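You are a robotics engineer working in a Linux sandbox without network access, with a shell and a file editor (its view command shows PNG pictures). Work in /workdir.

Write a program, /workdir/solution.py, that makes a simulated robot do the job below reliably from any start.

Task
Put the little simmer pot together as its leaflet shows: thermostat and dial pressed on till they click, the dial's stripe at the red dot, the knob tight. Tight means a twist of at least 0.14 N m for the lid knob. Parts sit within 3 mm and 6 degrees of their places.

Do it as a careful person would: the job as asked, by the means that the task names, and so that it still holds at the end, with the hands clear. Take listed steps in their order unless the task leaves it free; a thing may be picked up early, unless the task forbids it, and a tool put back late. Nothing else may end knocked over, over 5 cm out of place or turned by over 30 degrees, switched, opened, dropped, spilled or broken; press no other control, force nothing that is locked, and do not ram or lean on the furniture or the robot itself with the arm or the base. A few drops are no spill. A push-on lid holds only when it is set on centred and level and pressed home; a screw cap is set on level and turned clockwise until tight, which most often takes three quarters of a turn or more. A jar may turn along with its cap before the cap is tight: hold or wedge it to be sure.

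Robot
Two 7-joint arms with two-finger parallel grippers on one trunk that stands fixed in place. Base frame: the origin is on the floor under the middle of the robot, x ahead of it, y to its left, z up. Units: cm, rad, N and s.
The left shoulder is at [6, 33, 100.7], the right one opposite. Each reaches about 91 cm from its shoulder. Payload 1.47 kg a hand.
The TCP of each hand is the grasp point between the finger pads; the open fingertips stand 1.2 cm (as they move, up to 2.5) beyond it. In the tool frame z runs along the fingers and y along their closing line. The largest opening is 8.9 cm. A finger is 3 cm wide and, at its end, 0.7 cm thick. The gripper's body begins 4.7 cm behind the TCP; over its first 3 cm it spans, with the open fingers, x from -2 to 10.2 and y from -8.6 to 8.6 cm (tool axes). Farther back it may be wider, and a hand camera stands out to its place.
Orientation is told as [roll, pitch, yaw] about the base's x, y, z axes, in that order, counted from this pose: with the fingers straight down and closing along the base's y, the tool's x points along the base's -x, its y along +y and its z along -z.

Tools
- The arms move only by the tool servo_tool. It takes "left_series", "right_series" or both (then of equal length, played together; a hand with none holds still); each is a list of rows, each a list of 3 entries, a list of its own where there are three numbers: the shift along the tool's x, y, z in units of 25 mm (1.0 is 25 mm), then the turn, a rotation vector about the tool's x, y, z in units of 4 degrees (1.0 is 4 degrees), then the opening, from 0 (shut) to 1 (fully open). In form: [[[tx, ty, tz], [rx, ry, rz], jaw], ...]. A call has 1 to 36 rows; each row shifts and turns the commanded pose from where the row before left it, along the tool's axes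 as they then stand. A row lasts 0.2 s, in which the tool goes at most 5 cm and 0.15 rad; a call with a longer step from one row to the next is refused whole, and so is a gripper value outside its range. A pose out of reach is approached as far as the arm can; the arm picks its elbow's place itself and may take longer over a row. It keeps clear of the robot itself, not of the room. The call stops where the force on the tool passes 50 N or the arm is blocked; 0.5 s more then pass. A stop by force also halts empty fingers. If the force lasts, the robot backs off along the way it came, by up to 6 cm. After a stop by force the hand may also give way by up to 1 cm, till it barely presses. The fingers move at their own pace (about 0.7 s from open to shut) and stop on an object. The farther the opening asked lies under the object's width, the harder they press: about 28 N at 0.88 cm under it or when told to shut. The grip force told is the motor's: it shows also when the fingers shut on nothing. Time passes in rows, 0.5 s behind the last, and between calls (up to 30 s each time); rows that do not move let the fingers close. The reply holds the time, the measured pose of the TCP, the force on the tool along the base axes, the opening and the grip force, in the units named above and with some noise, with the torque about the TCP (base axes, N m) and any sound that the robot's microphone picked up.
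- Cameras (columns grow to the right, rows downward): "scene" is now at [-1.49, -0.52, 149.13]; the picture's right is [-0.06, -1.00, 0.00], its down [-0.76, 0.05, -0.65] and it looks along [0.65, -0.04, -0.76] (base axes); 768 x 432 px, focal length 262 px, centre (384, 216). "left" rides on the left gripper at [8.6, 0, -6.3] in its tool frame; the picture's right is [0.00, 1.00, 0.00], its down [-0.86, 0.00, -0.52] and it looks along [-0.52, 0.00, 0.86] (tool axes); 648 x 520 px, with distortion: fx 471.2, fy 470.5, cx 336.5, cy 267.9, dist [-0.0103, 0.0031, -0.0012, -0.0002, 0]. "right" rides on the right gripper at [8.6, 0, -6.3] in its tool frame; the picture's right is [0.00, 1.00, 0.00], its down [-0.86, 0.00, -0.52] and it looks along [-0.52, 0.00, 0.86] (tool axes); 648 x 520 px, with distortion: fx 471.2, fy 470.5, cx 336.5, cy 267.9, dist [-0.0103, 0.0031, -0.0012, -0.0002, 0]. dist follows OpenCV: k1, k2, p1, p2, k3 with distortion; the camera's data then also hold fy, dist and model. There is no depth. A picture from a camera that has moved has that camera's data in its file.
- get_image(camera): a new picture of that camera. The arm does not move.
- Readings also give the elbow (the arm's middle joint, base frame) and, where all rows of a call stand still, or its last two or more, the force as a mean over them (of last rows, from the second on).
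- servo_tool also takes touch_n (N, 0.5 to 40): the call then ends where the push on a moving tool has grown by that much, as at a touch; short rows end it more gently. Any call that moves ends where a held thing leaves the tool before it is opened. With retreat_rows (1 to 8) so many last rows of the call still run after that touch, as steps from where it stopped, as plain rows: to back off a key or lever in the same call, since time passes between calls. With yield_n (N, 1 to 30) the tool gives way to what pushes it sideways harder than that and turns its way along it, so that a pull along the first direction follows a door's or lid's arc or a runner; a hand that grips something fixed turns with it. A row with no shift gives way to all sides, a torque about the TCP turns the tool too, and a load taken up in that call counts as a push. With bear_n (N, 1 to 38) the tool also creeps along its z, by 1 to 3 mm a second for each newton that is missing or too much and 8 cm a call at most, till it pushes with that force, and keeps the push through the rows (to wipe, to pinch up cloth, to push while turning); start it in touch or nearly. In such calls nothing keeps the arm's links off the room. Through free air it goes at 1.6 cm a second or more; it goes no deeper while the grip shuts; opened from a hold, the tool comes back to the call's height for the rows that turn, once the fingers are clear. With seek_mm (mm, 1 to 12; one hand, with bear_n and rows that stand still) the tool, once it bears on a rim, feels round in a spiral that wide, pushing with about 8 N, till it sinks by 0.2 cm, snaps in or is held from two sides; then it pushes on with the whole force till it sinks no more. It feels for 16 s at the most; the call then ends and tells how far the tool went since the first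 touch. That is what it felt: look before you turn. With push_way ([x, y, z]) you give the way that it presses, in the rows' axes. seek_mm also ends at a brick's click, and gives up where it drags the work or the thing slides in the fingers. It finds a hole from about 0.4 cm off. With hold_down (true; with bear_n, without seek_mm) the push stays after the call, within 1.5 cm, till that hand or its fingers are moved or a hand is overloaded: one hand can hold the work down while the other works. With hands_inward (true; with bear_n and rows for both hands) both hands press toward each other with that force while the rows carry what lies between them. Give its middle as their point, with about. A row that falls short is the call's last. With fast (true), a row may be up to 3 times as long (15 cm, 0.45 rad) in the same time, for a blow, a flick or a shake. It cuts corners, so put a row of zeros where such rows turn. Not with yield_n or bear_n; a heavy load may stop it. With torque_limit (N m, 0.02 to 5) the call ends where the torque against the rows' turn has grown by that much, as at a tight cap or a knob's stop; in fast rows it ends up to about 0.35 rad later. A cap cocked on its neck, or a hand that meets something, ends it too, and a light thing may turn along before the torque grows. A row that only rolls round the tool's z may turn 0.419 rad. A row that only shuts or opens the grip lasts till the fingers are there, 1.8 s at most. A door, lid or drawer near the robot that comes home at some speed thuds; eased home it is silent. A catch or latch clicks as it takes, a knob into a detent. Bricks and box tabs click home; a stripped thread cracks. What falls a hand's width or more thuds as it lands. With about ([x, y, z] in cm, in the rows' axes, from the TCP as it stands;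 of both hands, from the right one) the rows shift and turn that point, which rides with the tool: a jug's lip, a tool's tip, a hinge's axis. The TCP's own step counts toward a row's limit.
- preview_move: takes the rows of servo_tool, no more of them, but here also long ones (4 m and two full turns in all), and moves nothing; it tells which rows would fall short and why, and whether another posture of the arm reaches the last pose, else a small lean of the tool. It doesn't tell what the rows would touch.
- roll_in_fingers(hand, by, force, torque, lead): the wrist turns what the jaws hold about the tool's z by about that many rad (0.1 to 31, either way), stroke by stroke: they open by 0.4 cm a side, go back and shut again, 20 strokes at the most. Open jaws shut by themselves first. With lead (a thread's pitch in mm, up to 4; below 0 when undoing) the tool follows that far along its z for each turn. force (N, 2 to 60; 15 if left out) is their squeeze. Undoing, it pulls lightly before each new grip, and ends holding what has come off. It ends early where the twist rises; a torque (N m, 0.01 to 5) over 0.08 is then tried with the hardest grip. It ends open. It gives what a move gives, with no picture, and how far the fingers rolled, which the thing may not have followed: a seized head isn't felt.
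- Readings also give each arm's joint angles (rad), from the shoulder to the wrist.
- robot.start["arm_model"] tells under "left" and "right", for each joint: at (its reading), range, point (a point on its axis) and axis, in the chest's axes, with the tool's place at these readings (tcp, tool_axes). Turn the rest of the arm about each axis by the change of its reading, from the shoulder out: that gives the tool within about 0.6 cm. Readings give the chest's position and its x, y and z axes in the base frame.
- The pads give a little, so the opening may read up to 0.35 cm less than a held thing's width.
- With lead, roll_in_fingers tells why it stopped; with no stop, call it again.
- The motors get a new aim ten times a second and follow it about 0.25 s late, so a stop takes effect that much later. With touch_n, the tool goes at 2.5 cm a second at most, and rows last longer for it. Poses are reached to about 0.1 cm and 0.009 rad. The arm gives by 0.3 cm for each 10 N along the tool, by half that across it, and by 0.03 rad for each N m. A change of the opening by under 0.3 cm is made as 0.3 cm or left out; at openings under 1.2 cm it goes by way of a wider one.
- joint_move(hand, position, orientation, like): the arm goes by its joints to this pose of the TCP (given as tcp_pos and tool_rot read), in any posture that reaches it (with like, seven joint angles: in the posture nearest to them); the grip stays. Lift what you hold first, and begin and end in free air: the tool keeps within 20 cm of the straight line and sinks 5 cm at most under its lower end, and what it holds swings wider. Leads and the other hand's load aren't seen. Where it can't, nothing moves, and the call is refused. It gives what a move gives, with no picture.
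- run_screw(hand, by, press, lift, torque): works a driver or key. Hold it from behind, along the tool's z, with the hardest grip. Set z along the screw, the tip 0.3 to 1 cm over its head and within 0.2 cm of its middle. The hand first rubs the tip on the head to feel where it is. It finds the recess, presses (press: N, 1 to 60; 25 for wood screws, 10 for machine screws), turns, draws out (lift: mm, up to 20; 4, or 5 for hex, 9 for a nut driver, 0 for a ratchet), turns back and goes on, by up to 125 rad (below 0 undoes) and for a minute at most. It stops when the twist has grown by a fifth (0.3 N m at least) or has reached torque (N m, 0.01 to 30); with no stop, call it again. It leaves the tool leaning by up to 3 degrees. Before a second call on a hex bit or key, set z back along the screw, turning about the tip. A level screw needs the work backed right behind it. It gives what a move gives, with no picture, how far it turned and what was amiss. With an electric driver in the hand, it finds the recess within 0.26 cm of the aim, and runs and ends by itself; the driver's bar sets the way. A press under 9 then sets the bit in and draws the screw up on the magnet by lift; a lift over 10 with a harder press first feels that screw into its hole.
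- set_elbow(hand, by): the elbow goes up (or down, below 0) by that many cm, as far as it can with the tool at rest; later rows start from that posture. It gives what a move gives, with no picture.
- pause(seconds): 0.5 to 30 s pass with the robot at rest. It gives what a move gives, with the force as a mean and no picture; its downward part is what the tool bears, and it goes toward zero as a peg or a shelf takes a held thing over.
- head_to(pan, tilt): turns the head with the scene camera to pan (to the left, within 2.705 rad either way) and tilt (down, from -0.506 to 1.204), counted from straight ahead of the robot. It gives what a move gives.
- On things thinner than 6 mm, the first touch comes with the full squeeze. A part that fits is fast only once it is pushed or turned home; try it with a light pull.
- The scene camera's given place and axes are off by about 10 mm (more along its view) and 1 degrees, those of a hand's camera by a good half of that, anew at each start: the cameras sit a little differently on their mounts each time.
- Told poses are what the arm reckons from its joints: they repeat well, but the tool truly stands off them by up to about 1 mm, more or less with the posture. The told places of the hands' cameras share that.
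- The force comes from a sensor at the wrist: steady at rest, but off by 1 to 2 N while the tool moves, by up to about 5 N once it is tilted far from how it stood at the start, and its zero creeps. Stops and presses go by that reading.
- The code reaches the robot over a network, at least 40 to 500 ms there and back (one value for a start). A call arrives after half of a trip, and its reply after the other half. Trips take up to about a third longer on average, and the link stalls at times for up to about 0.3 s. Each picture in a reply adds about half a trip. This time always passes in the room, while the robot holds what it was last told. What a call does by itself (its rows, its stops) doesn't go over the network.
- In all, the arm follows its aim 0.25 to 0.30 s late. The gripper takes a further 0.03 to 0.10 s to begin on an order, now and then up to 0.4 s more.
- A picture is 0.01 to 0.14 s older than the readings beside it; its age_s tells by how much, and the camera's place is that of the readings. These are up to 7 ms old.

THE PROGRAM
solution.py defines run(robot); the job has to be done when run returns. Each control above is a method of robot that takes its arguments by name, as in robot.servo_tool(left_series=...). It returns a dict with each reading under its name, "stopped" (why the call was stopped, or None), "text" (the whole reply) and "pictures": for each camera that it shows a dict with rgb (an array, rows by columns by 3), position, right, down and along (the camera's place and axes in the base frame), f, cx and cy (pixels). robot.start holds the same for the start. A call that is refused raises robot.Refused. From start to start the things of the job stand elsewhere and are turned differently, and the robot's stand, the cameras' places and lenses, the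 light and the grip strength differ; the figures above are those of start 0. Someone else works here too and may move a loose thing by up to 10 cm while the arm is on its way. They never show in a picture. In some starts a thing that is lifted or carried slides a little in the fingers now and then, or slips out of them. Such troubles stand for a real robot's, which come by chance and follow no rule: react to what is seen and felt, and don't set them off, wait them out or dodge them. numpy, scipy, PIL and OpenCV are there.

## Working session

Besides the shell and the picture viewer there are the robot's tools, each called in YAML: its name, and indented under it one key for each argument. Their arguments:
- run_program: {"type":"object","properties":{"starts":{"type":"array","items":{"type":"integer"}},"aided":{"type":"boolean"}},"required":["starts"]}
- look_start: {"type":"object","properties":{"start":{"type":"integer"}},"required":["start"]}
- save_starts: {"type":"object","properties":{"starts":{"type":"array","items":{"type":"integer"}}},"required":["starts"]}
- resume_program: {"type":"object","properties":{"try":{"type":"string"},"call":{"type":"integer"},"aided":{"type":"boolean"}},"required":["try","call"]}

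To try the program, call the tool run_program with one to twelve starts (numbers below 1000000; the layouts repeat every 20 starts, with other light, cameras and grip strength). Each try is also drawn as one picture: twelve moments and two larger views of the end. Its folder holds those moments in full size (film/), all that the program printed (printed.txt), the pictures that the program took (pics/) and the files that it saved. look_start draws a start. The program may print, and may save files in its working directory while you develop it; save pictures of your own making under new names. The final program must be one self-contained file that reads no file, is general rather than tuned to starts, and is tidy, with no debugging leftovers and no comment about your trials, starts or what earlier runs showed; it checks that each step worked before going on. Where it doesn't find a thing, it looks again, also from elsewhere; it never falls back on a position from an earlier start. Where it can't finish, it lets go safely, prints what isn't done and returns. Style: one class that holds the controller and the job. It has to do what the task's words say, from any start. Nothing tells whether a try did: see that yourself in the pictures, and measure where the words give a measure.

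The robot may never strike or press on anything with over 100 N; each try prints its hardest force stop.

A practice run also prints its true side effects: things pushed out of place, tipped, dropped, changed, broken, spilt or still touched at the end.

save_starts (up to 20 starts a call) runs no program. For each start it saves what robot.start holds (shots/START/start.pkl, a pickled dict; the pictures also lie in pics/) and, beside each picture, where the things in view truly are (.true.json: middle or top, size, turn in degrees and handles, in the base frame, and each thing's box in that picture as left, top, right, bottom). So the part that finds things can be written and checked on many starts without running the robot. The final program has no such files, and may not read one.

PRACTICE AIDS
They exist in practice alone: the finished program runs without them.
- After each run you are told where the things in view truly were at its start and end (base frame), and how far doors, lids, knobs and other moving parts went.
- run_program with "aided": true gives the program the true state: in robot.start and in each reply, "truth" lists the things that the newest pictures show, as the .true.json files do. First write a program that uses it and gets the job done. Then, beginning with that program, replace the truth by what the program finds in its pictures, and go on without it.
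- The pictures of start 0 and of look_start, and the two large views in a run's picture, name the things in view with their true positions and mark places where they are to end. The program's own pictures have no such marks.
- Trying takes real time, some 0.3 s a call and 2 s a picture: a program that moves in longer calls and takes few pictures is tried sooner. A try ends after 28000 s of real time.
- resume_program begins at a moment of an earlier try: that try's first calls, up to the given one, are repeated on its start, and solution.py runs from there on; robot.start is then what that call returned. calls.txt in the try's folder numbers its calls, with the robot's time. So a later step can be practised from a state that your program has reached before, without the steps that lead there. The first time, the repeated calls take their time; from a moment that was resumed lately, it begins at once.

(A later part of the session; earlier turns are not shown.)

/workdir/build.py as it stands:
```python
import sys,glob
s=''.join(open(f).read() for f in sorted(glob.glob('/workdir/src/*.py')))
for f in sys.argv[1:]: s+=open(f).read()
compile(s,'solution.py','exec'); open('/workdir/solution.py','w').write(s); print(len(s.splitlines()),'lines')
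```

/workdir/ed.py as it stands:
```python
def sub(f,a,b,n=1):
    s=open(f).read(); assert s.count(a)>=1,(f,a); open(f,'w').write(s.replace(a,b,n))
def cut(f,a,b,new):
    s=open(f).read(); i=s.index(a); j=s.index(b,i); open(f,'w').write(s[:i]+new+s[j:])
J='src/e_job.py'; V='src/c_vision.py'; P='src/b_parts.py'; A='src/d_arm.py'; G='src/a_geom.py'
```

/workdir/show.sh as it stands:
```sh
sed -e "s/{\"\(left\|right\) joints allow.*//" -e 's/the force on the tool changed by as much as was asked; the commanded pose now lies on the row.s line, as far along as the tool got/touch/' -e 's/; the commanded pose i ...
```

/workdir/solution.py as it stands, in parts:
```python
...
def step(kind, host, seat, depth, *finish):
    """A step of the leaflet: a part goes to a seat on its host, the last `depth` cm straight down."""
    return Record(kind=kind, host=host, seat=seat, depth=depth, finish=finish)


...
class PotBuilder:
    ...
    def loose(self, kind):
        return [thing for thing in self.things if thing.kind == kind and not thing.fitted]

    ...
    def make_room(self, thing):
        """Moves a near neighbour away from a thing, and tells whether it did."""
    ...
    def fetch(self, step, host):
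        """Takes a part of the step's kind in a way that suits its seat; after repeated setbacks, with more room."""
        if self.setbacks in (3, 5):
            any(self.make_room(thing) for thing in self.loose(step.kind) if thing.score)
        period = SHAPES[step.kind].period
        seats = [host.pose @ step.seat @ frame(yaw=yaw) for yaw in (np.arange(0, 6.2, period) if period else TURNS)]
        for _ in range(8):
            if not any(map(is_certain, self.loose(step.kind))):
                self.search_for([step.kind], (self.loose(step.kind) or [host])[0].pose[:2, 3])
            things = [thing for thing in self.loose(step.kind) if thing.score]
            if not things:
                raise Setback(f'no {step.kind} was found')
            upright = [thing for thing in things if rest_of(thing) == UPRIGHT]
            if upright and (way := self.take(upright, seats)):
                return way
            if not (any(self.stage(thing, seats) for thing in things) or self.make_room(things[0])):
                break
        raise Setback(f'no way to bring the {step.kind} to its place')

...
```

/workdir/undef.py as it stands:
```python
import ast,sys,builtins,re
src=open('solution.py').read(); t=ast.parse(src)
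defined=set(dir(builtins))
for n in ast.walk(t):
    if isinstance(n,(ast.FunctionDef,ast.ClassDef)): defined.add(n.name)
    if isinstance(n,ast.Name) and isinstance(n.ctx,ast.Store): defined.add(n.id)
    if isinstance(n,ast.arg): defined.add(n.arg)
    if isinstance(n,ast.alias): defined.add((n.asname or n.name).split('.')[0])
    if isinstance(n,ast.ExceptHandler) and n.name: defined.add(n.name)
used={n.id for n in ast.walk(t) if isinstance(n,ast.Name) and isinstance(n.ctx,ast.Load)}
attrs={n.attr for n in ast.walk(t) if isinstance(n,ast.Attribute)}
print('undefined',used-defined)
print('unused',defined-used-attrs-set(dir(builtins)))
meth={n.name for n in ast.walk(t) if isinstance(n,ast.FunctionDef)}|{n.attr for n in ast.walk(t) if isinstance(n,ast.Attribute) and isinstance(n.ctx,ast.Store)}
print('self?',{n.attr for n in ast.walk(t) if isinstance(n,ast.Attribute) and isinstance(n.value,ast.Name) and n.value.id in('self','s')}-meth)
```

run_program:
  starts: [4013,4015,4010,4000,4007,4008,4016,4002,4005,4009,4011,4019]

```text
start 4013: the program ran to its end; ended at 997 s after 529 calls; force stops 0; side effects: none; picture: runs/031_start4013/film.png
truly, at the start (base frame, cm): simmer pot base middle [66.6, 1.0, 76.8], turned -85.0 degrees; gold heat shield middle [74.9, 39.9, 74.7], turned -155.0 degrees; ceramic spacer middle [51.1, 2.5, 74.9], turned -54.0 degrees; ceramic spacer middle [44.7, -9.3, 74.9], turned -174.0 degrees; ceramic spacer middle [49.2, -2.7, 74.9], turned -69.0 degrees; grey heating plate middle [52.2, 39.9, 75.0], turned 69.0 degrees; white pot shell middle [69.0, 21.2, 79.1], turned -2.0 degrees; black side handle middle [49.3, -19.9, 75.0], turned 73.0 degrees; black side handle middle [48.2, -34.7, 75.0], turned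 102.0 degrees; little crock middle [65.1, -20.0, 78.0], turned -111.0 degrees; little glass lid middle [71.0, -39.6, 76.4], turned 112.0 degrees; blue thermostat middle [49.2, 18.5, 75.3], turned -71.0 degrees; lid knob middle [49.0, -25.5, 75.3], turned -85.0 degrees; orange dial middle [54.2, -40.9, 74.9], turned 122.0 degrees
truly, at the end (base frame, cm): simmer pot base middle [66.6, 0.9, 76.8], turned -85.0 degrees; white pot shell middle [69.4, 1.2, 81.3], turned -84.0 degrees; black side handle middle [68.5, 10.2, 84.9], turned 96.0 degrees; black side handle middle [70.3, -7.8, 84.9], turned -84.0 degrees; little crock middle [69.5, 1.1, 83.7], turned -99.0 degrees; little glass lid middle [69.4, 1.1, 89.4], turned -173.0 degrees; lid knob middle [69.4, 1.1, 92.1], turned -107.0 degrees; orange dial middle [59.8, 0.3, 77.1], turned -83.0 degrees

start 4015: the program ran to its end; ended at 994 s after 552 calls; force stops 0; side effects: none; picture: runs/031_start4015/film.png
truly, at the start (base frame, cm): simmer pot base middle [63.2, 0.8, 76.8], turned -93.0 degrees; gold heat shield middle [77.4, 38.6, 74.7], turned 51.0 degrees; ceramic spacer middle [61.0, 43.0, 74.9], turned -126.0 degrees; ceramic spacer middle [46.4, 7.0, 74.9], turned -87.0 degrees; ceramic spacer middle [77.1, -2.8, 74.9], turned 95.0 degrees; grey heating plate middle [49.9, 36.2, 75.0], turned -134.0 degrees; white pot shell middle [66.9, 18.5, 79.1], turned -1.0 degrees; black side handle middle [47.0, 11.7, 75.0], turned -82.0 degrees; black side handle middle [56.9, -39.6, 75.0], turned 55.0 degrees; little crock middle [67.1, -18.8, 78.0], turned -6.0 degrees; little glass lid middle [72.0, -37.9, 76.4], turned 133.0 degrees; blue thermostat middle [51.1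, 18.5, 75.0], turned 57.0 degrees; lid knob middle [46.3, -32.9, 75.3], turned -162.0 degrees; orange dial middle [51.6, -31.8, 74.9], turned -82.0 degrees
truly, at the end (base frame, cm): simmer pot base middle [63.2, 0.8, 76.8], turned -93.0 degrees; white pot shell middle [66.0, 0.7, 81.3], turned -93.0 degrees; black side handle middle [66.6, 9.7, 84.9], turned 87.0 degrees; black side handle middle [65.5, -8.3, 84.9], turned -93.0 degrees; little crock middle [66.2, 0.7, 83.7], turned 25.0 degrees; little glass lid middle [66.2, 0.8, 89.4], turned -162.0 degrees; lid knob middle [66.2, 0.8, 92.1], turned 178.0 degrees; orange dial middle [56.3, 1.1, 77.1], turned -93.0 degrees

start 4010: the program ran to its end; ended at 946 s after 512 calls; force stops 0; side effects: none; picture: runs/031_start4010/film.png
truly, at the start (base frame, cm): simmer pot base middle [46.2, -3.3, 76.8], turned -86.0 degrees; gold heat shield middle [54.0, 33.2, 74.7], turned 130.0 degrees; ceramic spacer middle [37.2, 21.0, 74.9], turned 15.0 degrees; ceramic spacer middle [32.1, 19.1, 74.9], turned 70.0 degrees; ceramic spacer middle [29.0, 26.3, 74.9], turned -41.0 degrees; grey heating plate middle [34.9, 36.6, 75.0], turned 161.0 degrees; white pot shell middle [51.3, 14.3, 79.1], turned 0.0 degrees; black side handle middle [27.3, 4.1, 75.0], turned -55.0 degrees; black side handle middle [29.1, -8.6, 75.0], turned -129.0 degrees; little crock middle [39.0, -25.9, 78.0], turned -84.0 degrees; little glass lid middle [38.1, -44.6, 76.4], turned -114.0 degrees; blue thermostat middle [34.2, 9.5, 75.0], turned -107.0 degrees; lid knob middle [24.5, -30.8, 75.3], turned -22.0 degrees; orange dial middle [26.2, -37.5, 74.9], turned -88.0 degrees; simmer pot leaflet middle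 [72.0, -11.6, 87.3], turned -89.0 degrees
truly, at the end (base frame, cm): simmer pot base middle [46.2, -3.3, 76.8], turned -87.0 degrees; white pot shell middle [49.1, -3.0, 81.3], turned 93.0 degrees; black side handle middle [48.6, 6.0, 84.9], turned 93.0 degrees; black side handle middle [49.6, -12.0, 84.9], turned -87.0 degrees; little crock middle [49.2, -2.9, 83.7], turned -87.0 degrees; little glass lid middle [49.2, -3.0, 89.4], turned -116.0 degrees; lid knob middle [49.2, -3.0, 92.1], turned -51.0 degrees; orange dial middle [39.4, -3.7, 77.1], turned -85.0 degrees

start 4000: the program ran to its end; ended at 1248 s after 547 calls; force stops 0; side effects: none; picture: runs/031_start4000/film.png
truly, at the start (base frame, cm): simmer pot base middle [59.6, 0.2, 76.8], turned -93.0 degrees; gold heat shield middle [88.2, 38.2, 74.7], turned -159.0 degrees; ceramic spacer middle [45.1, 3.3, 74.9], turned 152.0 degrees; ceramic spacer middle [43.8, 8.4, 74.9], turned 92.0 degrees; ceramic spacer middle [46.6, 25.5, 74.9], turned -47.0 degrees; grey heating plate middle [57.1, 37.3, 75.0], turned 11.0 degrees; white pot shell middle [68.1, 19.8, 79.1], turned -11.0 degrees; black side handle middle [56.1, -17.4, 75.0], turned 48.0 degrees; black side handle middle [54.8, -29.9, 75.0], turned 34.0 degrees; little crock middle [69.0, -18.5, 78.0], turned -94.0 degrees; little glass lid middle [69.0, -39.7, 76.4], turned 32.0 degrees; blue thermostat middle [53.7, 16.9, 75.0], turned -5.0 degrees; lid knob middle [48.7, -14.2, 75.3], turned 21.0 degrees; orange dial middle [44.6, -19.5, 74.9], turned -8.0 degrees
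truly, at the end (base frame, cm): simmer pot base middle [59.6, 0.2, 76.8], turned -93.0 degrees; white pot shell middle [62.5, 0.1, 81.3], turned -93.0 degrees; black side handle middle [62.1, -9.0, 84.9], turned -93.0 degrees; black side handle middle [63.0, 9.1, 84.9], turned 87.0 degrees; little crock middle [62.6, 0.1, 83.7], turned -76.0 degrees; little glass lid middle [62.5, 0.0, 89.4], turned 85.0 degrees; lid knob middle [62.5, 0.0, 92.1], turned 55.0 degrees; orange dial middle [52.8, 0.5, 77.1], turned -94.0 degrees

start 4007: the program ran to its end; ended at 939 s after 500 calls; force stops 0; side effects: none; picture: runs/031_start4007/film.png
truly, at the start (base frame, cm): simmer pot base middle [48.8, 0.2, 76.8], turned -90.0 degrees; gold heat shield middle [55.1, 39.6, 74.7], turned -89.0 degrees; ceramic spacer middle [41.3, 22.9, 74.9], turned -10.0 degrees; ceramic spacer middle [38.4, 17.9, 74.9], turned 4.0 degrees; ceramic spacer middle [30.0, 15.8, 74.9], turned 14.0 degrees; grey heating plate middle [35.4, 37.0, 75.0], turned 152.0 degrees; white pot shell middle [55.1, 20.9, 79.1], turned -8.0 degrees; black side handle middle [32.0, -12.3, 75.0], turned -98.0 degrees; black side handle middle [32.6, 9.3, 75.0], turned 2.0 degrees; little crock middle [54.6, -18.6, 78.0], turned -81.0 degrees; little glass lid middle [51.2, -39.4, 76.4], turned -10.0 degrees; blue thermostat middle [38.9, 12.7, 75.0], turned 74.0 degrees; lid knob middle [38.0, -24.9, 75.3], turned -122.0 degrees; orange dial middle [40.1, -31.9, 74.9], turned 67.0 degrees; simmer pot leaflet middle [78.0, 2.6, 87.3], turned -95.0 degrees
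truly, at the end (base frame, cm): simmer pot base middle [48.9, 0.2, 76.8], turned -90.0 degrees; white pot shell middle [51.7, 0.3, 81.3], turned -90.0 degrees; black side handle middle [51.7, -8.7, 84.9], turned -90.0 degrees; black side handle middle [51.8, 9.3, 84.9], turned 90.0 degrees; little crock middle [51.7, 0.2, 83.7], turned -67.0 degrees; little glass lid middle [51.7, 0.2, 89.4], turned -2.0 degrees; lid knob middle [51.7, 0.2, 92.1], turned -115.0 degrees; orange dial middle [42.0, 0.3, 77.1], turned -90.0 degrees

start 4008: the program ran to its end; ended at 913 s after 479 calls; force stops 0; side effects: none; picture: runs/031_start4008/film.png
truly, at the start (base frame, cm): simmer pot base middle [55.2, -3.4, 76.8], turned -87.0 degrees; gold heat shield middle [69.4, 35.7, 74.7], turned -100.0 degrees; ceramic spacer middle [52.0, 40.4, 74.9], turned -41.0 degrees; ceramic spacer middle [55.0, 28.2, 74.9], turned -126.0 degrees; ceramic spacer middle [45.3, 11.3, 74.9], turned 179.0 degrees; grey heating plate middle [41.1, 29.8, 75.0], turned -1.0 degrees; white pot shell middle [59.7, 15.0, 79.1], turned -3.0 degrees; black side handle middle [35.2, 5.0, 75.0], turned -85.0 degrees; black side handle middle [42.9, -47.6, 75.0], turned -134.0 degrees; little crock middle [52.9, -24.5, 78.0], turned -121.0 degrees; little glass lid middle [62.2, -47.4, 76.4], turned -146.0 degrees; blue thermostat middle [39.2, 9.9, 75.3], turned -71.0 degrees; lid knob middle [38.3, -33.7, 75.3], turned 101.0 degrees; orange dial middle [49.3, -37.8, 74.9], turned -94.0 degrees; simmer pot leaflet middle [85.1, -10.6, 87.3], turned -96.0 degrees
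truly, at the end (base frame, cm): simmer pot base middle [55.2, -3.4, 76.8], turned -87.0 degrees; white pot shell middle [58.1, -3.3, 81.3], turned -87.0 degrees; black side handle middle [57.6, 5.7, 84.9], turned 93.0 degrees; black side handle middle [58.5, -12.3, 84.9], turned -87.0 degrees; little crock middle [58.0, -3.2, 83.7], turned -110.0 degrees; little glass lid middle [58.1, -3.1, 89.4], turned -123.0 degrees; lid knob middle [58.1, -3.1, 92.1], turned 111.0 degrees; orange dial middle [48.3, -3.7, 77.1], turned -86.0 degrees

start 4016: the program ran to its end; ended at 1121 s after 554 calls; force stops 0; side effects: none; picture: runs/031_start4016/film.png
truly, at the start (base frame, cm): simmer pot base middle [42.9, 0.5, 76.8], turned -88.0 degrees; gold heat shield middle [63.4, 34.6, 74.7], turned -93.0 degrees; ceramic spacer middle [26.1, 7.4, 74.9], turned -177.0 degrees; ceramic spacer middle [56.2, -3.1, 74.9], turned 103.0 degrees; ceramic spacer middle [26.7, 24.2, 74.9], turned 105.0 degrees; grey heating plate middle [36.8, 42.8, 75.0], turned -9.0 degrees; white pot shell middle [48.5, 19.5, 79.1], turned 0.0 degrees; black side handle middle [33.3, -27.0, 75.0], turned -81.0 degrees; black side handle middle [32.8, -16.1, 75.0], turned 141.0 degrees; little crock middle [47.1, -19.2, 78.0], turned 2.0 degrees; little glass lid middle [64.2, -33.8, 76.4], turned -14.0 degrees; blue thermostat middle [36.7, 32.2, 75.0], turned 74.0 degrees; lid knob middle [24.9, -20.0, 75.3], turned -152.0 degrees; orange dial middle [41.3, -30.8, 74.9], turned 100.0 degrees; simmer pot leaflet middle [70.3, 3.9, 87.3], turned -95.0 degrees
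truly, at the end (base frame, cm): simmer pot base middle [42.9, 0.4, 76.8], turned -89.0 degrees; white pot shell middle [45.7, 0.5, 81.3], turned -89.0 degrees; black side handle middle [45.4, 9.5, 84.9], turned 91.0 degrees; black side handle middle [45.9, -8.5, 84.9], turned -89.0 degrees; little crock middle [45.6, 0.5, 83.7], turned 2.0 degrees; little glass lid middle [45.6, 0.5, 89.4], turned -8.0 degrees; lid knob middle [45.6, 0.5, 92.1], turned -145.0 degrees; orange dial middle [36.0, 0.2, 77.1], turned -91.0 degrees

start 4002: the program ran to its end; ended at 1017 s after 550 calls; force stops 0; side effects: none; picture: runs/031_start4002/film.png
truly, at the start (base frame, cm): simmer pot base middle [52.6, 1.6, 76.8], turned -88.0 degrees; gold heat shield middle [68.4, 39.6, 74.7], turned 60.0 degrees; ceramic spacer middle [34.7, 0.5, 74.9], turned -168.0 degrees; ceramic spacer middle [40.2, 14.3, 74.9], turned -104.0 degrees; ceramic spacer middle [44.2, 13.0, 74.9], turned 97.0 degrees; grey heating plate middle [46.7, 36.6, 75.0], turned -157.0 degrees; white pot shell middle [58.5, 19.5, 79.1], turned 0.0 degrees; black side handle middle [51.2, -33.3, 75.0], turned 79.0 degrees; black side handle middle [40.1, -35.9, 75.0], turned 23.0 degrees; little crock middle [53.3, -19.4, 78.0], turned -83.0 degrees; little glass lid middle [62.9, -39.1, 76.4], turned -90.0 degrees; blue thermostat middle [38.0, 8.4, 75.0], turned -179.0 degrees; lid knob middle [38.2, -20.8, 75.3], turned -99.0 degrees; orange dial middle [38.7, -28.7, 74.9], turned 47.0 degrees; simmer pot leaflet middle [83.7, -7.5, 87.3], turned -95.0 degrees
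truly, at the end (base frame, cm): simmer pot base middle [52.6, 1.6, 76.8], turned -89.0 degrees; white pot shell middle [55.5, 1.5, 81.3], turned -89.0 degrees; black side handle middle [55.3, 10.5, 84.9], turned 91.0 degrees; black side handle middle [55.7, -7.5, 84.9], turned -89.0 degrees; little crock middle [55.6, 1.5, 83.7], turned -70.0 degrees; little glass lid middle [55.5, 1.6, 89.4], turned -74.0 degrees; lid knob middle [55.5, 1.6, 92.1], turned -108.0 degrees; orange dial middle [45.8, 1.4, 77.1], turned -88.0 degrees

start 4005: the program ran to its end; ended at 1090 s after 551 calls; force stops 0; side effects: none; picture: runs/031_start4005/film.png
truly, at the start (base frame, cm): simmer pot base middle [42.7, 1.2, 76.8], turned -90.0 degrees; gold heat shield middle [56.4, 39.8, 74.7], turned -62.0 degrees; ceramic spacer middle [27.4, 25.2, 74.9], turned 51.0 degrees; ceramic spacer middle [35.5, 12.4, 74.9], turned -107.0 degrees; ceramic spacer middle [35.4, -13.9, 74.9], turned -36.0 degrees; grey heating plate middle [33.7, 37.2, 75.0], turned -65.0 degrees; white pot shell middle [51.4, 20.2, 79.1], turned -3.0 degrees; black side handle middle [26.1, -20.6, 75.0], turned 148.0 degrees; black side handle middle [27.4, -10.1, 75.0], turned -151.0 degrees; little crock middle [49.1, -18.9, 78.0], turned -110.0 degrees; little glass lid middle [49.5, -39.0, 76.4], turned 6.0 degrees; blue thermostat middle [29.9, 16.8, 75.0], turned 135.0 degrees; lid knob middle [29.0, -31.2, 75.3], turned 136.0 degrees; orange dial middle [36.1, -28.8, 74.9], turned 172.0 degrees; simmer pot leaflet middle [73.6, -7.7, 87.3], turned -85.0 degrees
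truly, at the end (base frame, cm): simmer pot base middle [42.6, 1.2, 76.8], turned -90.0 degrees; white pot shell middle [45.5, 1.1, 81.3], turned -90.0 degrees; black side handle middle [45.5, -7.9, 84.9], turned -90.0 degrees; black side handle middle [45.5, 10.1, 84.9], turned 90.0 degrees; little crock middle [45.5, 1.0, 83.7], turned -108.0 degrees; little glass lid middle [45.4, 1.1, 89.4], turned 5.0 degrees; lid knob middle [45.4, 1.1, 92.1], turned 137.0 degrees; orange dial middle [35.8, 1.2, 77.1], turned -89.0 degrees

start 4009: the program ran to its end; ended at 1176 s after 537 calls; force stops 0; side effects: none; picture: runs/031_start4009/film.png
truly, at the start (base frame, cm): simmer pot base middle [56.2, 1.8, 76.8], turned -88.0 degrees; gold heat shield middle [73.2, 36.3, 74.7], turned 59.0 degrees; ceramic spacer middle [35.2, 24.4, 74.9], turned 11.0 degrees; ceramic spacer middle [35.0, 4.3, 74.9], turned -108.0 degrees; ceramic spacer middle [41.8, 8.0, 74.9], turned -170.0 degrees; grey heating plate middle [40.6, 40.6, 75.0], turned -37.0 degrees; white pot shell middle [58.5, 19.5, 79.1], turned 0.0 degrees; black side handle middle [54.3, -32.9, 75.0], turned -162.0 degrees; black side handle middle [38.7, -17.7, 75.0], turned -125.0 degrees; little crock middle [56.0, -18.5, 78.0], turned -89.0 degrees; little glass lid middle [68.9, -37.3, 76.4], turned 172.0 degrees; blue thermostat middle [38.4, 17.7, 75.0], turned -34.0 degrees; lid knob middle [43.6, -33.7, 75.3], turned 25.0 degrees; orange dial middle [36.6, -29.3, 74.9], turned -11.0 degrees; simmer pot leaflet middle [80.0, 3.9, 87.3], turned -92.0 degrees
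truly, at the end (base frame, cm): simmer pot base middle [56.1, 1.8, 76.8], turned -89.0 degrees; white pot shell middle [59.0, 1.7, 81.3], turned -89.0 degrees; black side handle middle [58.8, 10.8, 84.9], turned 91.0 degrees; black side handle middle [59.2, -7.3, 84.9], turned -89.0 degrees; little crock middle [59.0, 1.8, 83.7], turned -83.0 degrees; little glass lid middle [58.9, 1.7, 89.4], turned -122.0 degrees; lid knob middle [58.9, 1.7, 92.1], turned 27.0 degrees; orange dial middle [49.3, 1.6, 77.1], turned -89.0 degrees

start 4011: the program ran to its end; ended at 1103 s after 597 calls; force stops 0; side effects: none; picture: runs/031_start4011/film.png
truly, at the start (base frame, cm): simmer pot base middle [56.1, -12.7, 76.8], turned -90.0 degrees; gold heat shield middle [50.8, 29.2, 74.7], turned 1.0 degrees; ceramic spacer middle [41.7, -19.8, 74.9], turned -14.0 degrees; ceramic spacer middle [40.8, 21.9, 74.9], turned 94.0 degrees; ceramic spacer middle [38.1, -1.6, 74.9], turned -68.0 degrees; grey heating plate middle [46.7, 11.2, 75.0], turned -174.0 degrees; white pot shell middle [63.5, 4.5, 79.1], turned 0.0 degrees; black side handle middle [52.7, -37.2, 75.0], turned -141.0 degrees; black side handle middle [43.0, -43.0, 75.0], turned 3.0 degrees; little crock middle [65.6, -31.6, 78.0], turned -88.0 degrees; little glass lid middle [73.7, -52.6, 76.4], turned 129.0 degrees; blue thermostat middle [51.4, 0.3, 75.0], turned 14.0 degrees; lid knob middle [38.7, -26.5, 75.3], turned 166.0 degrees; orange dial middle [54.1, -48.2, 74.9], turned -148.0 degrees
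truly, at the end (base frame, cm): simmer pot base middle [56.1, -12.7, 76.8], turned -90.0 degrees; white pot shell middle [59.0, -12.6, 81.3], turned -91.0 degrees; black side handle middle [58.9, -21.6, 84.9], turned -91.0 degrees; black side handle middle [59.1, -3.6, 84.9], turned 89.0 degrees; little crock middle [58.9, -12.7, 83.7], turned -88.0 degrees; little glass lid middle [58.8, -12.7, 89.4], turned 132.0 degrees; lid knob middle [58.8, -12.7, 92.1], turned 170.0 degrees; orange dial middle [49.3, -12.7, 77.1], turned -91.0 degrees

start 4019: the program ran to its end; ended at 1099 s after 513 calls; force stops 0; side effects: none; picture: runs/031_start4019/film.png
truly, at the start (base frame, cm): simmer pot base middle [48.1, -4.0, 76.8], turned -90.0 degrees; gold heat shield middle [71.2, 32.2, 74.7], turned 19.0 degrees; ceramic spacer middle [40.8, 24.6, 74.9], turned -102.0 degrees; ceramic spacer middle [54.3, 28.3, 74.9], turned -94.0 degrees; ceramic spacer middle [30.7, -8.5, 74.9], turned 132.0 degrees; grey heating plate middle [38.6, 35.5, 75.0], turned 139.0 degrees; white pot shell middle [51.5, 13.8, 79.1], turned 5.0 degrees; black side handle middle [32.8, -16.6, 75.0], turned 82.0 degrees; black side handle middle [35.2, -46.7, 75.0], turned 63.0 degrees; little crock middle [50.2, -24.1, 78.0], turned -67.0 degrees; little glass lid middle [48.2, -45.5, 76.4], turned 94.0 degrees; blue thermostat middle [35.8, 12.0, 75.0], turned -50.0 degrees; lid knob middle [33.0, -24.8, 75.3], turned 19.0 degrees; orange dial middle [30.4, -32.6, 74.9], turned 160.0 degrees
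truly, at the end (base frame, cm): simmer pot base middle [48.1, -4.0, 76.8], turned -90.0 degrees; white pot shell middle [50.9, -3.9, 81.3], turned -90.0 degrees; black side handle middle [50.9, -13.0, 84.9], turned -90.0 degrees; black side handle middle [50.9, 5.1, 84.9], turned 90.0 degrees; little crock middle [50.9, -4.0, 83.7], turned -69.0 degrees; little glass lid middle [50.8, -4.0, 89.4], turned 94.0 degrees; lid knob middle [50.8, -4.0, 92.1], turned 25.0 degrees; orange dial middle [41.2, -4.1, 77.1], turned -88.0 degrees
```

```bash
cd /workdir; cp -r src src_031; for d in runs/031_*; do echo "== $d rubs $(grep -c ' rub ' $d/printed.txt) BAD $(grep BAD $d/printed.txt | awk '{printf $6" "}') snaps $(grep -c snap $d/printed.txt) pops $(grep -c 'pop' $d/printed.txt)"; grep -v '^\[' $d/printed.txt | grep -v '^ *$' | grep -v 'END \[\]' | cut -c1-200; grep -h 'thud\|REFUSED' $d/printed.txt | cut -c1-200; sh show.sh $d 120 | grep 'screw tighten'; done
```

```text
== runs/031_start4000 rubs 1 BAD  snaps 2 pops 0
518 screw tighten [. .22 .23 . ] F [-.5 .9 .4] []
== runs/031_start4002 rubs 3 BAD  snaps 2 pops 0
stopped in row 4 (right hand): the held thing left the tool; the commanded pose is now the measured one
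520 screw tighten [. .23 .24 -. ] F [. -1.2 -.4] []
== runs/031_start4005 rubs 12 BAD  snaps 2 pops 0
519 screw tighten [. .22 .24 . ] F [.5 .5 -.6] []
== runs/031_start4007 rubs 2 BAD  snaps 2 pops 0
486 screw tighten [. .21 .23 .01] F [-.1 .1 .1] []
== runs/031_start4008 rubs 4 BAD  snaps 2 pops 0
465 screw tighten [. .22 .24 .01] F [.4 -.2 .1] []
== runs/031_start4009 rubs 8 BAD  snaps 2 pops 0
a pose is out of reach
524 screw tighten [. .22 .22 -.01] F [-.5 -.1 -.4] []
== runs/031_start4010 rubs 3 BAD  snaps 2 pops 0
484 screw tighten [. .23 .23 . ] F [-.6 -.1 -.1] []
== runs/031_start4011 rubs 5 BAD crock  snaps 2 pops 0
the dial does not lie as it was seen
stopped (left hand): the held thing left the tool; the commanded pose is now the measured one
[126 t254] joint_move STOP stopped (left hand): the held thing left the tool; the commanded pose is now the measured one [  53.44   23.5    90.08    0.06    0.19 -126.74] F [ 0.7  0.7 -0.4] w 0.0 HEAR
566 screw tighten [. .2 .23 -.01] F [.5 . -.3] []
== runs/031_start4013 rubs 2 BAD  snaps 2 pops 0
497 screw tighten [. .21 .2 -.02] F [1. .2 -.3] []
== runs/031_start4015 rubs 0 BAD  snaps 2 pops 0
the dial is not in the fingers as it should be
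538 screw tighten [. .2 .23 .25 -.01] F [. .4 -.1] []
== runs/031_start4016 rubs 8 BAD dial  snaps 2 pops 0
the spacer is not in the fingers as it should be
538 screw tighten [. .22 .23 -. ] F [-.7 .8 -1. ] []
== runs/031_start4019 rubs 2 BAD  snaps 2 pops 0
485 screw tighten [. .23 .23 -. ] F [-.3 -.3 .3] []
```

```bash
cd /workdir && sh show.sh runs/031_start4009 170 | grep -B7 -A6 'out of reach'; echo; sh show.sh runs/031_start4005 130 | grep -B3 -A2 ' rub ' | head -60; echo; sh show.sh runs/031_start4016 150 | grep -B8 -A8 BAD
```

```text
291 im 51 host shell .57 [.01 -.15 -. . . .61] 
295 lowered handle touch rel base [-.07 -9.11 9.82 -.18 -.18 -89.3 ] F [.1 .4 .1] w 4.2
300 im 52 host shell .67 [.04 .04 -.03 . . . ] 
300 im 52 inspect handle OK .70 [-. .02 -.02] [.56 5.99 .11] 
300 plan handle right cost 4.4 at [54.54 -32.96] s0.73 yaw -2.82>1.60 tilt .00>0.00 1.5s
302 plan handle right cost 4.1 at [54.27 -32.9 ] s0.88 yaw -2.82>1.60 tilt .00>0.00 1.1s
310 im 54 hold handle .75 w 4.2 [-.02 .04 -.05 -.01 . 1.2 ] 
a pose is out of reach
315 lowered handle free rel base [-5.65 -34.66 -.05 . -. -163.02] F [. .1 .4] w 4.2
330 plan handle right cost 4.1 at [54.14 -32.95] s0.70 yaw -2.82>1.60 tilt .00>0.00 1.0s
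332 plan handle right cost 4.1 at [54.14 -32.94] s0.90 yaw -2.82>1.60 tilt .00>0.00 .9s
340 im 60 hold handle .68 w 4.2 [-.02 -. -.06 . . .62] 
345 im 61 hold handle .69 w 4.2 [. .01 .02 -. -. -.18] 
345 im 61 host shell .57 [.1 .3 . . . .07] 

50 im 16 hold dial .60 w 2.75 [.01 .04 -. . -. -.16] 
50 im 16 host base .59 [.1 -.09 .01 . . -.86] 
54 lowered dial touch rel base [-9.62 .05 3.15 -. -. -179.82] F [-.4 . -.2] w 2.75
55 rub .05 dz -.78 [-9.77 -.04 2.37] F [1.9 .2 .5]
56 lowered dial touch rel base [-9.77 -.02 2.27 -.05 .17 179.95] F [.6 -.1 .5] w 2.75
61 im 17 host base .68 [-.07 .01 -.01 . . .07] 
--
148 im 29 hold thermostat .79 w 1.97 [-. . -.03 -. -. -.01] 
148 im 29 host base .77 [.01 -.01 -. . . .08] 
152 lowered thermostat touch rel base [-.04 -.02 4. .02 -.06 75.07] F [.2 .5 -.4] w 1.97
153 rub .05 dz -.74 [.03 -.01 3.26] F [-.3 .1 -.2]
154 lowered thermostat touch rel base [.04 -.03 3.13 .2 .15 75.47] F [-.2 .4 . ] w 1.97
159 im 30 host base .80 [.05 .01 .02 . . -.02] 
--
303 im 53 hold handle .74 w 4.22 [.01 -. -.06 . -. -.03] 
303 im 53 host shell .66 [.11 -.11 . . . .01] 
307 lowered handle touch rel base [.07 9.01 11.39 -.14 -.04 90.42] F [. .4 -.5] w 4.22
308 rub .05 dz -.63 [.06 9.03 10.76] F [1.3 1.2 .7]
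309 lowered handle touch rel base [.06 9.03 10.2 -.09 .54 90.41] F [.4 .3 .6] w 4.22
310 rub .05 dz .03 [.07 9.04 10.22] F [.2 .9 .4]
311 rub .1 dz -.02 [.09 9.05 10.21] F [-.6 2.4 5.1]
312 rub .1 dz .01 [.07 9.02 10.21] F [.1 .8 .7]
313 rub .16 dz .01 [.03 9.13 10.23] F [2.4 1.6 1.9]
314 rub .16 dz .02 [.11 8.99 10.25] F [-.2 2.9 1.2]
315 rub .22 dz -.03 [.08 9.03 10.22] F [2.3 2. 2.2]
316 rub .22 dz .00 [.1 8.98 10.22] F [.1 2.6 1.3]
317 rub .3 dz -.01 [-.05 9.05 10.21] F [1.9 1.5 2.2]
318 rub .3 dz .07 [.17 8.95 10.27] F [-2.6 1.4 .8]
323 im 54 host shell .58 [-.06 .05 -.01 . . . ] 
323 im 54 inspect handle OK .76 [.02 -.14 .03] [-1.99 4.78 .67] 

44 im 15 hold dial .48 w 2.76 [. .11 -.03 . . 1.95] 
49 im 16 hold dial .51 w 2.76 [-.01 -.02 -.1 -. . .13] 
49 im 16 host base .73 [.03 .02 -.01 . . -.34] 
53 lowered dial touch rel base [-9.72 -. 3.01 .32 -.03 -179.74] F [-.5 .2 -.5] w 2.76
54 rub .05 dz -.01 [-9.71 -. 3. ] F [-1.3 -1. 2.2]
55 rub .05 dz -.49 [-9.73 -.05 2.51] F [-1.2 .5 -.5]
56 lowered dial touch rel base [-9.69 -.03 2.17 -.19 -.41 179.74] F [-.8 .1 . ] w 2.76
61 im 17 host base .71 [-.01 .07 .01 . . -.13] 
61 im 17 inspect dial BAD .73 [-.06 .01 .06] [-.06 .1 -2.74] 
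69 im 18 hold dial .56 w 2.76 [.02 .08 -.05 -.01 . 1.98] 
71 lowered dial touch rel base [-9.7 .05 2.31 .15 -.11 -179.78] F [.3 -.2 . ] w 2.76
76 im 19 host base .69 [-.05 -.01 -.01 . . -.29] 
76 im 19 inspect dial OK .71 [-.01 -.03 .03] [-.02 .09 -2.11] 
84 servo_tool [36.1 .42 80.41 .15 .04 -150.17] F [-4.3 -5.1 20.4] w .0 HEARD snap
88 im 20 host base .70 [.02 .01 -.01 . . -.06] 
88 im 20 inspect dial OK .73 [-.04 -. -.02] [.06 .12 -1.94] 
88 plan shield left cost 3.4 at [63.54 35.06] s0.70 yaw 1.80>1.86 tilt .00>0.00 .8s
```

```bash
cd /workdir && python3 - <<'E'
from ed import *
sub(J,"""        if self.setbacks in (3, 5):
            any(self.make_room(thing) for thing in self.loose(step.kind) if thing.score)
""","""        if self.setbacks in (3, 5) and self.loose(step.kind):
            self.make_room(self.loose(step.kind)[0])
""")
E
awk 'length>120' src/*.py; python3 build.py; python3 undef.py; diff <(cat src_026/*.py) solution.py; grep -n 'open(\|pickle\|import ' solution.py; cp solution.py final_032.py
```

```text
1789 lines
undefined set()
unused {'__init__', 'centre', 'screw', '_'}
self? set()
147a148,152
> def grounded(solids):
>     """The solids together with all the space under them."""
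>     return np.c_[solids[:, :5], np.full(len(solids), -20), solids[:, 6]]
> 
> 
263,264c268,269
<         grasps=[(frame((0.63, 0, 0.5), yaw), 4.1) for yaw in (0, pi)]
<         + [(frame((0, 0, 0.5), yaw), 3.6) for yaw in (-pi / 2, pi / 2)],
---
>         grasps=[(frame((x, 0, 0.5), yaw), 4.1) for yaw in (0, pi) for x in (0.63, -0.9)]
>         + [(frame((0, y, 0.5), yaw), 3.6) for yaw in (-pi / 2, pi / 2) for y in (0, -1.1, 1.1)],
356c361
<     with a cost where the fingertips reach only a little way past its middle."""
---
>     with a cost where the fingertips reach only a little way past its middle or take it off its middle."""
377c382,383
<             grips.append((grip, width, 3 * max(0.6 - depth, 0)))
---
>             off_middle = part.small and not tipped and norm(place[:2, 3]) > 0.7
>             grips.append((grip, width, 3 * max(0.6 - depth, 0) + 2 * off_middle))
489c495
< def fit(view, part, pose, slack, pivot=None, blockers=(), edges=None, reaches=(4, 2.5, 1.5), start=(0,) * 6):
---
> def fit(view, part, pose, slack, pivot=None, blockers=(), edges=None, reaches=(4, 2.5, 1.5), start=(0,) * 6, swell=0):
491,492c497,498
<     about the axes of `pivot`, `start` at how many times the slack to begin.  Returns the pose and the share
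<     of its visible edges that were found."""
---
>     about the axes of `pivot`, `start` at how many times the slack to begin, `swell` by what share it may look
>     larger or smaller than it is.  Returns the pose and the share of its visible edges that were found."""
495c501
<     slack, change, score = np.array(slack, float), np.array(start, float), 0.0
---
>     slack, change, score = np.array(slack, float), np.r_[start, 0.0], 0.0
498c504,506
<         return pivot @ nudge(amounts * slack) @ inv(pivot) @ pose
---
>         swollen = np.diag([1 + swell * amounts[6]] * 3 + [1])
>         swollen[2, 3] = -swell * amounts[6] * part.height / 2
>         return pivot @ nudge(amounts[:6] * slack) @ inv(pivot) @ pose @ swollen
510,511c518,519
<         slopes = np.array([across(change + step) - here for step in 0.01 * np.eye(6)]).T / 0.01
<         step, miss = np.zeros(6), offsets
---
>         slopes = np.array([across(change + step) - here for step in 0.01 * np.eye(7)]).T / 0.01
>         step, miss = np.zeros(7), offsets
519c527
<     return posed(change), score
---
>     return posed(np.r_[change[:6], 0]), score
603c611
< def fit_freely(view, part, pose, slack, pivot, blockers=()):
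---
> def fit_freely(view, part, pose, slack, pivot, blockers=(), swell=0):
614c622
<         found, score = fit(view, part, pose, slack, pivot, blockers, None, (6, 4, 2.5), start)
---
>         found, score = fit(view, part, pose, slack, pivot, blockers, None, (6, 4, 2.5), start, swell)
620c628
<     return fit(view, part, pose, slack, pivot, blockers, None, (2.5, 1.5), best)
---
>     return fit(view, part, pose, slack, pivot, blockers, None, (2.5, 2.5, 1.5), best, swell)
718a727
> UP_IN_PICTURE = np.array((0, 0.517, -0.856))
831c840
< GRASP_SLACK = (0.15, 0.08, 0.04, 0, 0, 0.1)
---
> GRASP_SLACK = (0.15, 0.08, 0.08, 0, 0, 0.1)
986c995
<         """How near balls (middle, radius) come to the room and the things."""
---
>         """How near balls (middle, radius) come to the room and the things, or to being under an upright thing."""
988c997,998
<         for solids, pose in self.room(hand) + self.bodies(*but):
---
>         things = [(grounded(solids) if tilt(pose) < 0.3 else solids, pose) for solids, pose in self.bodies(*but)]
>         for solids, pose in self.room(hand) + things:
1260d1269
<                     self.cameras[self.hand] = Record(mount=mount, offset=offset, cast=cast)
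1261a1271
>                     self.cameras[self.hand] = Record(mount=mount, offset=offset, cast=cast, table=self.table)
1264a1275,1280
>     def level_cameras(self):
>         """Makes both cameras agree on the table's height, which is what each one's calibration tells least well."""
>         self.table = self.base.pose[2, 3] = np.mean([camera.table for camera in self.cameras.values()])
>         for camera in self.cameras.values():
>             camera.mount = shifted(camera.mount, *UP_IN_PICTURE * (self.table - camera.table))
> 
1277a1294
>         self.level_cameras()
1337,1338c1354,1357
<         pivot = frame(apply(view.hand, PADS), heading(view.hand))
<         pose, score = fit_freely(view, self.held.part, view.hand @ self.hold, slack, pivot)
---
>         """Sees how the held thing sits in the fingers.  A small part's size in the picture tells too little of
>         its distance to go by."""
>         part, pivot = self.held.part, frame(apply(view.hand, PADS), heading(view.hand))
>         pose, score = fit_freely(view, part, view.hand @ self.hold, slack, pivot, swell=0.01 * part.small)
1429c1448,1450
<         """Takes a part of the step's kind in a way that suits its seat."""
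---
>         """Takes a part of the step's kind in a way that suits its seat; after repeated setbacks, with more room."""
>         if self.setbacks in (3, 5) and self.loose(step.kind):
>             self.make_room(self.loose(step.kind)[0])
1462c1483
<         for radius, half in product((0.05, 0.1, 0.16, 0.22), (0, pi)):
---
>         for radius, half in product((0.05, 0.1, 0.16, 0.22, 0.3), (0, pi)):
1486c1507
<             if self.height_over(target) < (step.depth / 2 if part.small else 0.3):
---
>             if self.height_over(target) < (min(step.depth / 2, 1) if part.small else 0.3):
1606,1608c1627,1631
<     def tighten(self, axis, slack):
<         """Turns the gripped knob on by small steps and returns the second highest twist that it takes."""
<         twists = [0, 0]
---
>     def tighten(self, axis, opening):
>         """Grips the knob, turns it on by small steps and returns the second highest twist that it takes.  The
>         sensor's zero shifts as the hand turns, so twists count from what it reads with open fingers right there."""
>         slack, twists = self.twist_about(axis), [0, 0]
>         self.set_jaw(0)
1611a1635
>         self.set_jaw(opening)
1627c1651
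<             idle, slack = self.reading('force'), self.twist_about(axis)
---
>             idle = self.reading('force')
1634c1658,1660
<             pushed += self.reading('force') - idle
---
>             force, torque = self.reading('force'), self.twist_about(axis)
>             self.set_jaw(opening)
>             pushed += force - self.reading('force')
1636c1662
<             if stopped or self.twist_about(axis) - slack > 0.09:
---
>             if stopped or torque - self.twist_about(axis) > 0.09:
1638,1639c1664
<                 twist = self.tighten(axis, slack)
<             self.set_jaw(opening)
---
>                 twist = self.tighten(axis, opening)
1730,1731c1755,1757
<         on_table = abs(thing.pose[2, 3] - self.table - rest[2, 3]) < 0.3
<         self.set_down(thing.pose if on_table else min(targets, key=lambda each: self.effort(way, each)))
---
>         if abs(thing.pose[2, 3] - self.table - rest[2, 3]) < 0.3 or not targets:
>             targets = [thing.pose]
>         self.set_down(min(targets, key=lambda each: self.effort(way, each)))
1735a1762,1764
>             for thing in self.things:
>                 if thing.fitted:
>                     thing.pose = frame((*thing.pose[:2, 3], self.table + thing.level), heading(thing.pose))
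8:import re
9:from contextlib import suppress
10:from functools import cache, partial
11:from itertools import product
12:from types import SimpleNamespace as Record
14:import cv2
15:import numpy as np
16:from numpy import pi
17:from numpy.linalg import inv, norm
18:from scipy.optimize import least_squares
19:from scipy.spatial.transform import Rotation
```

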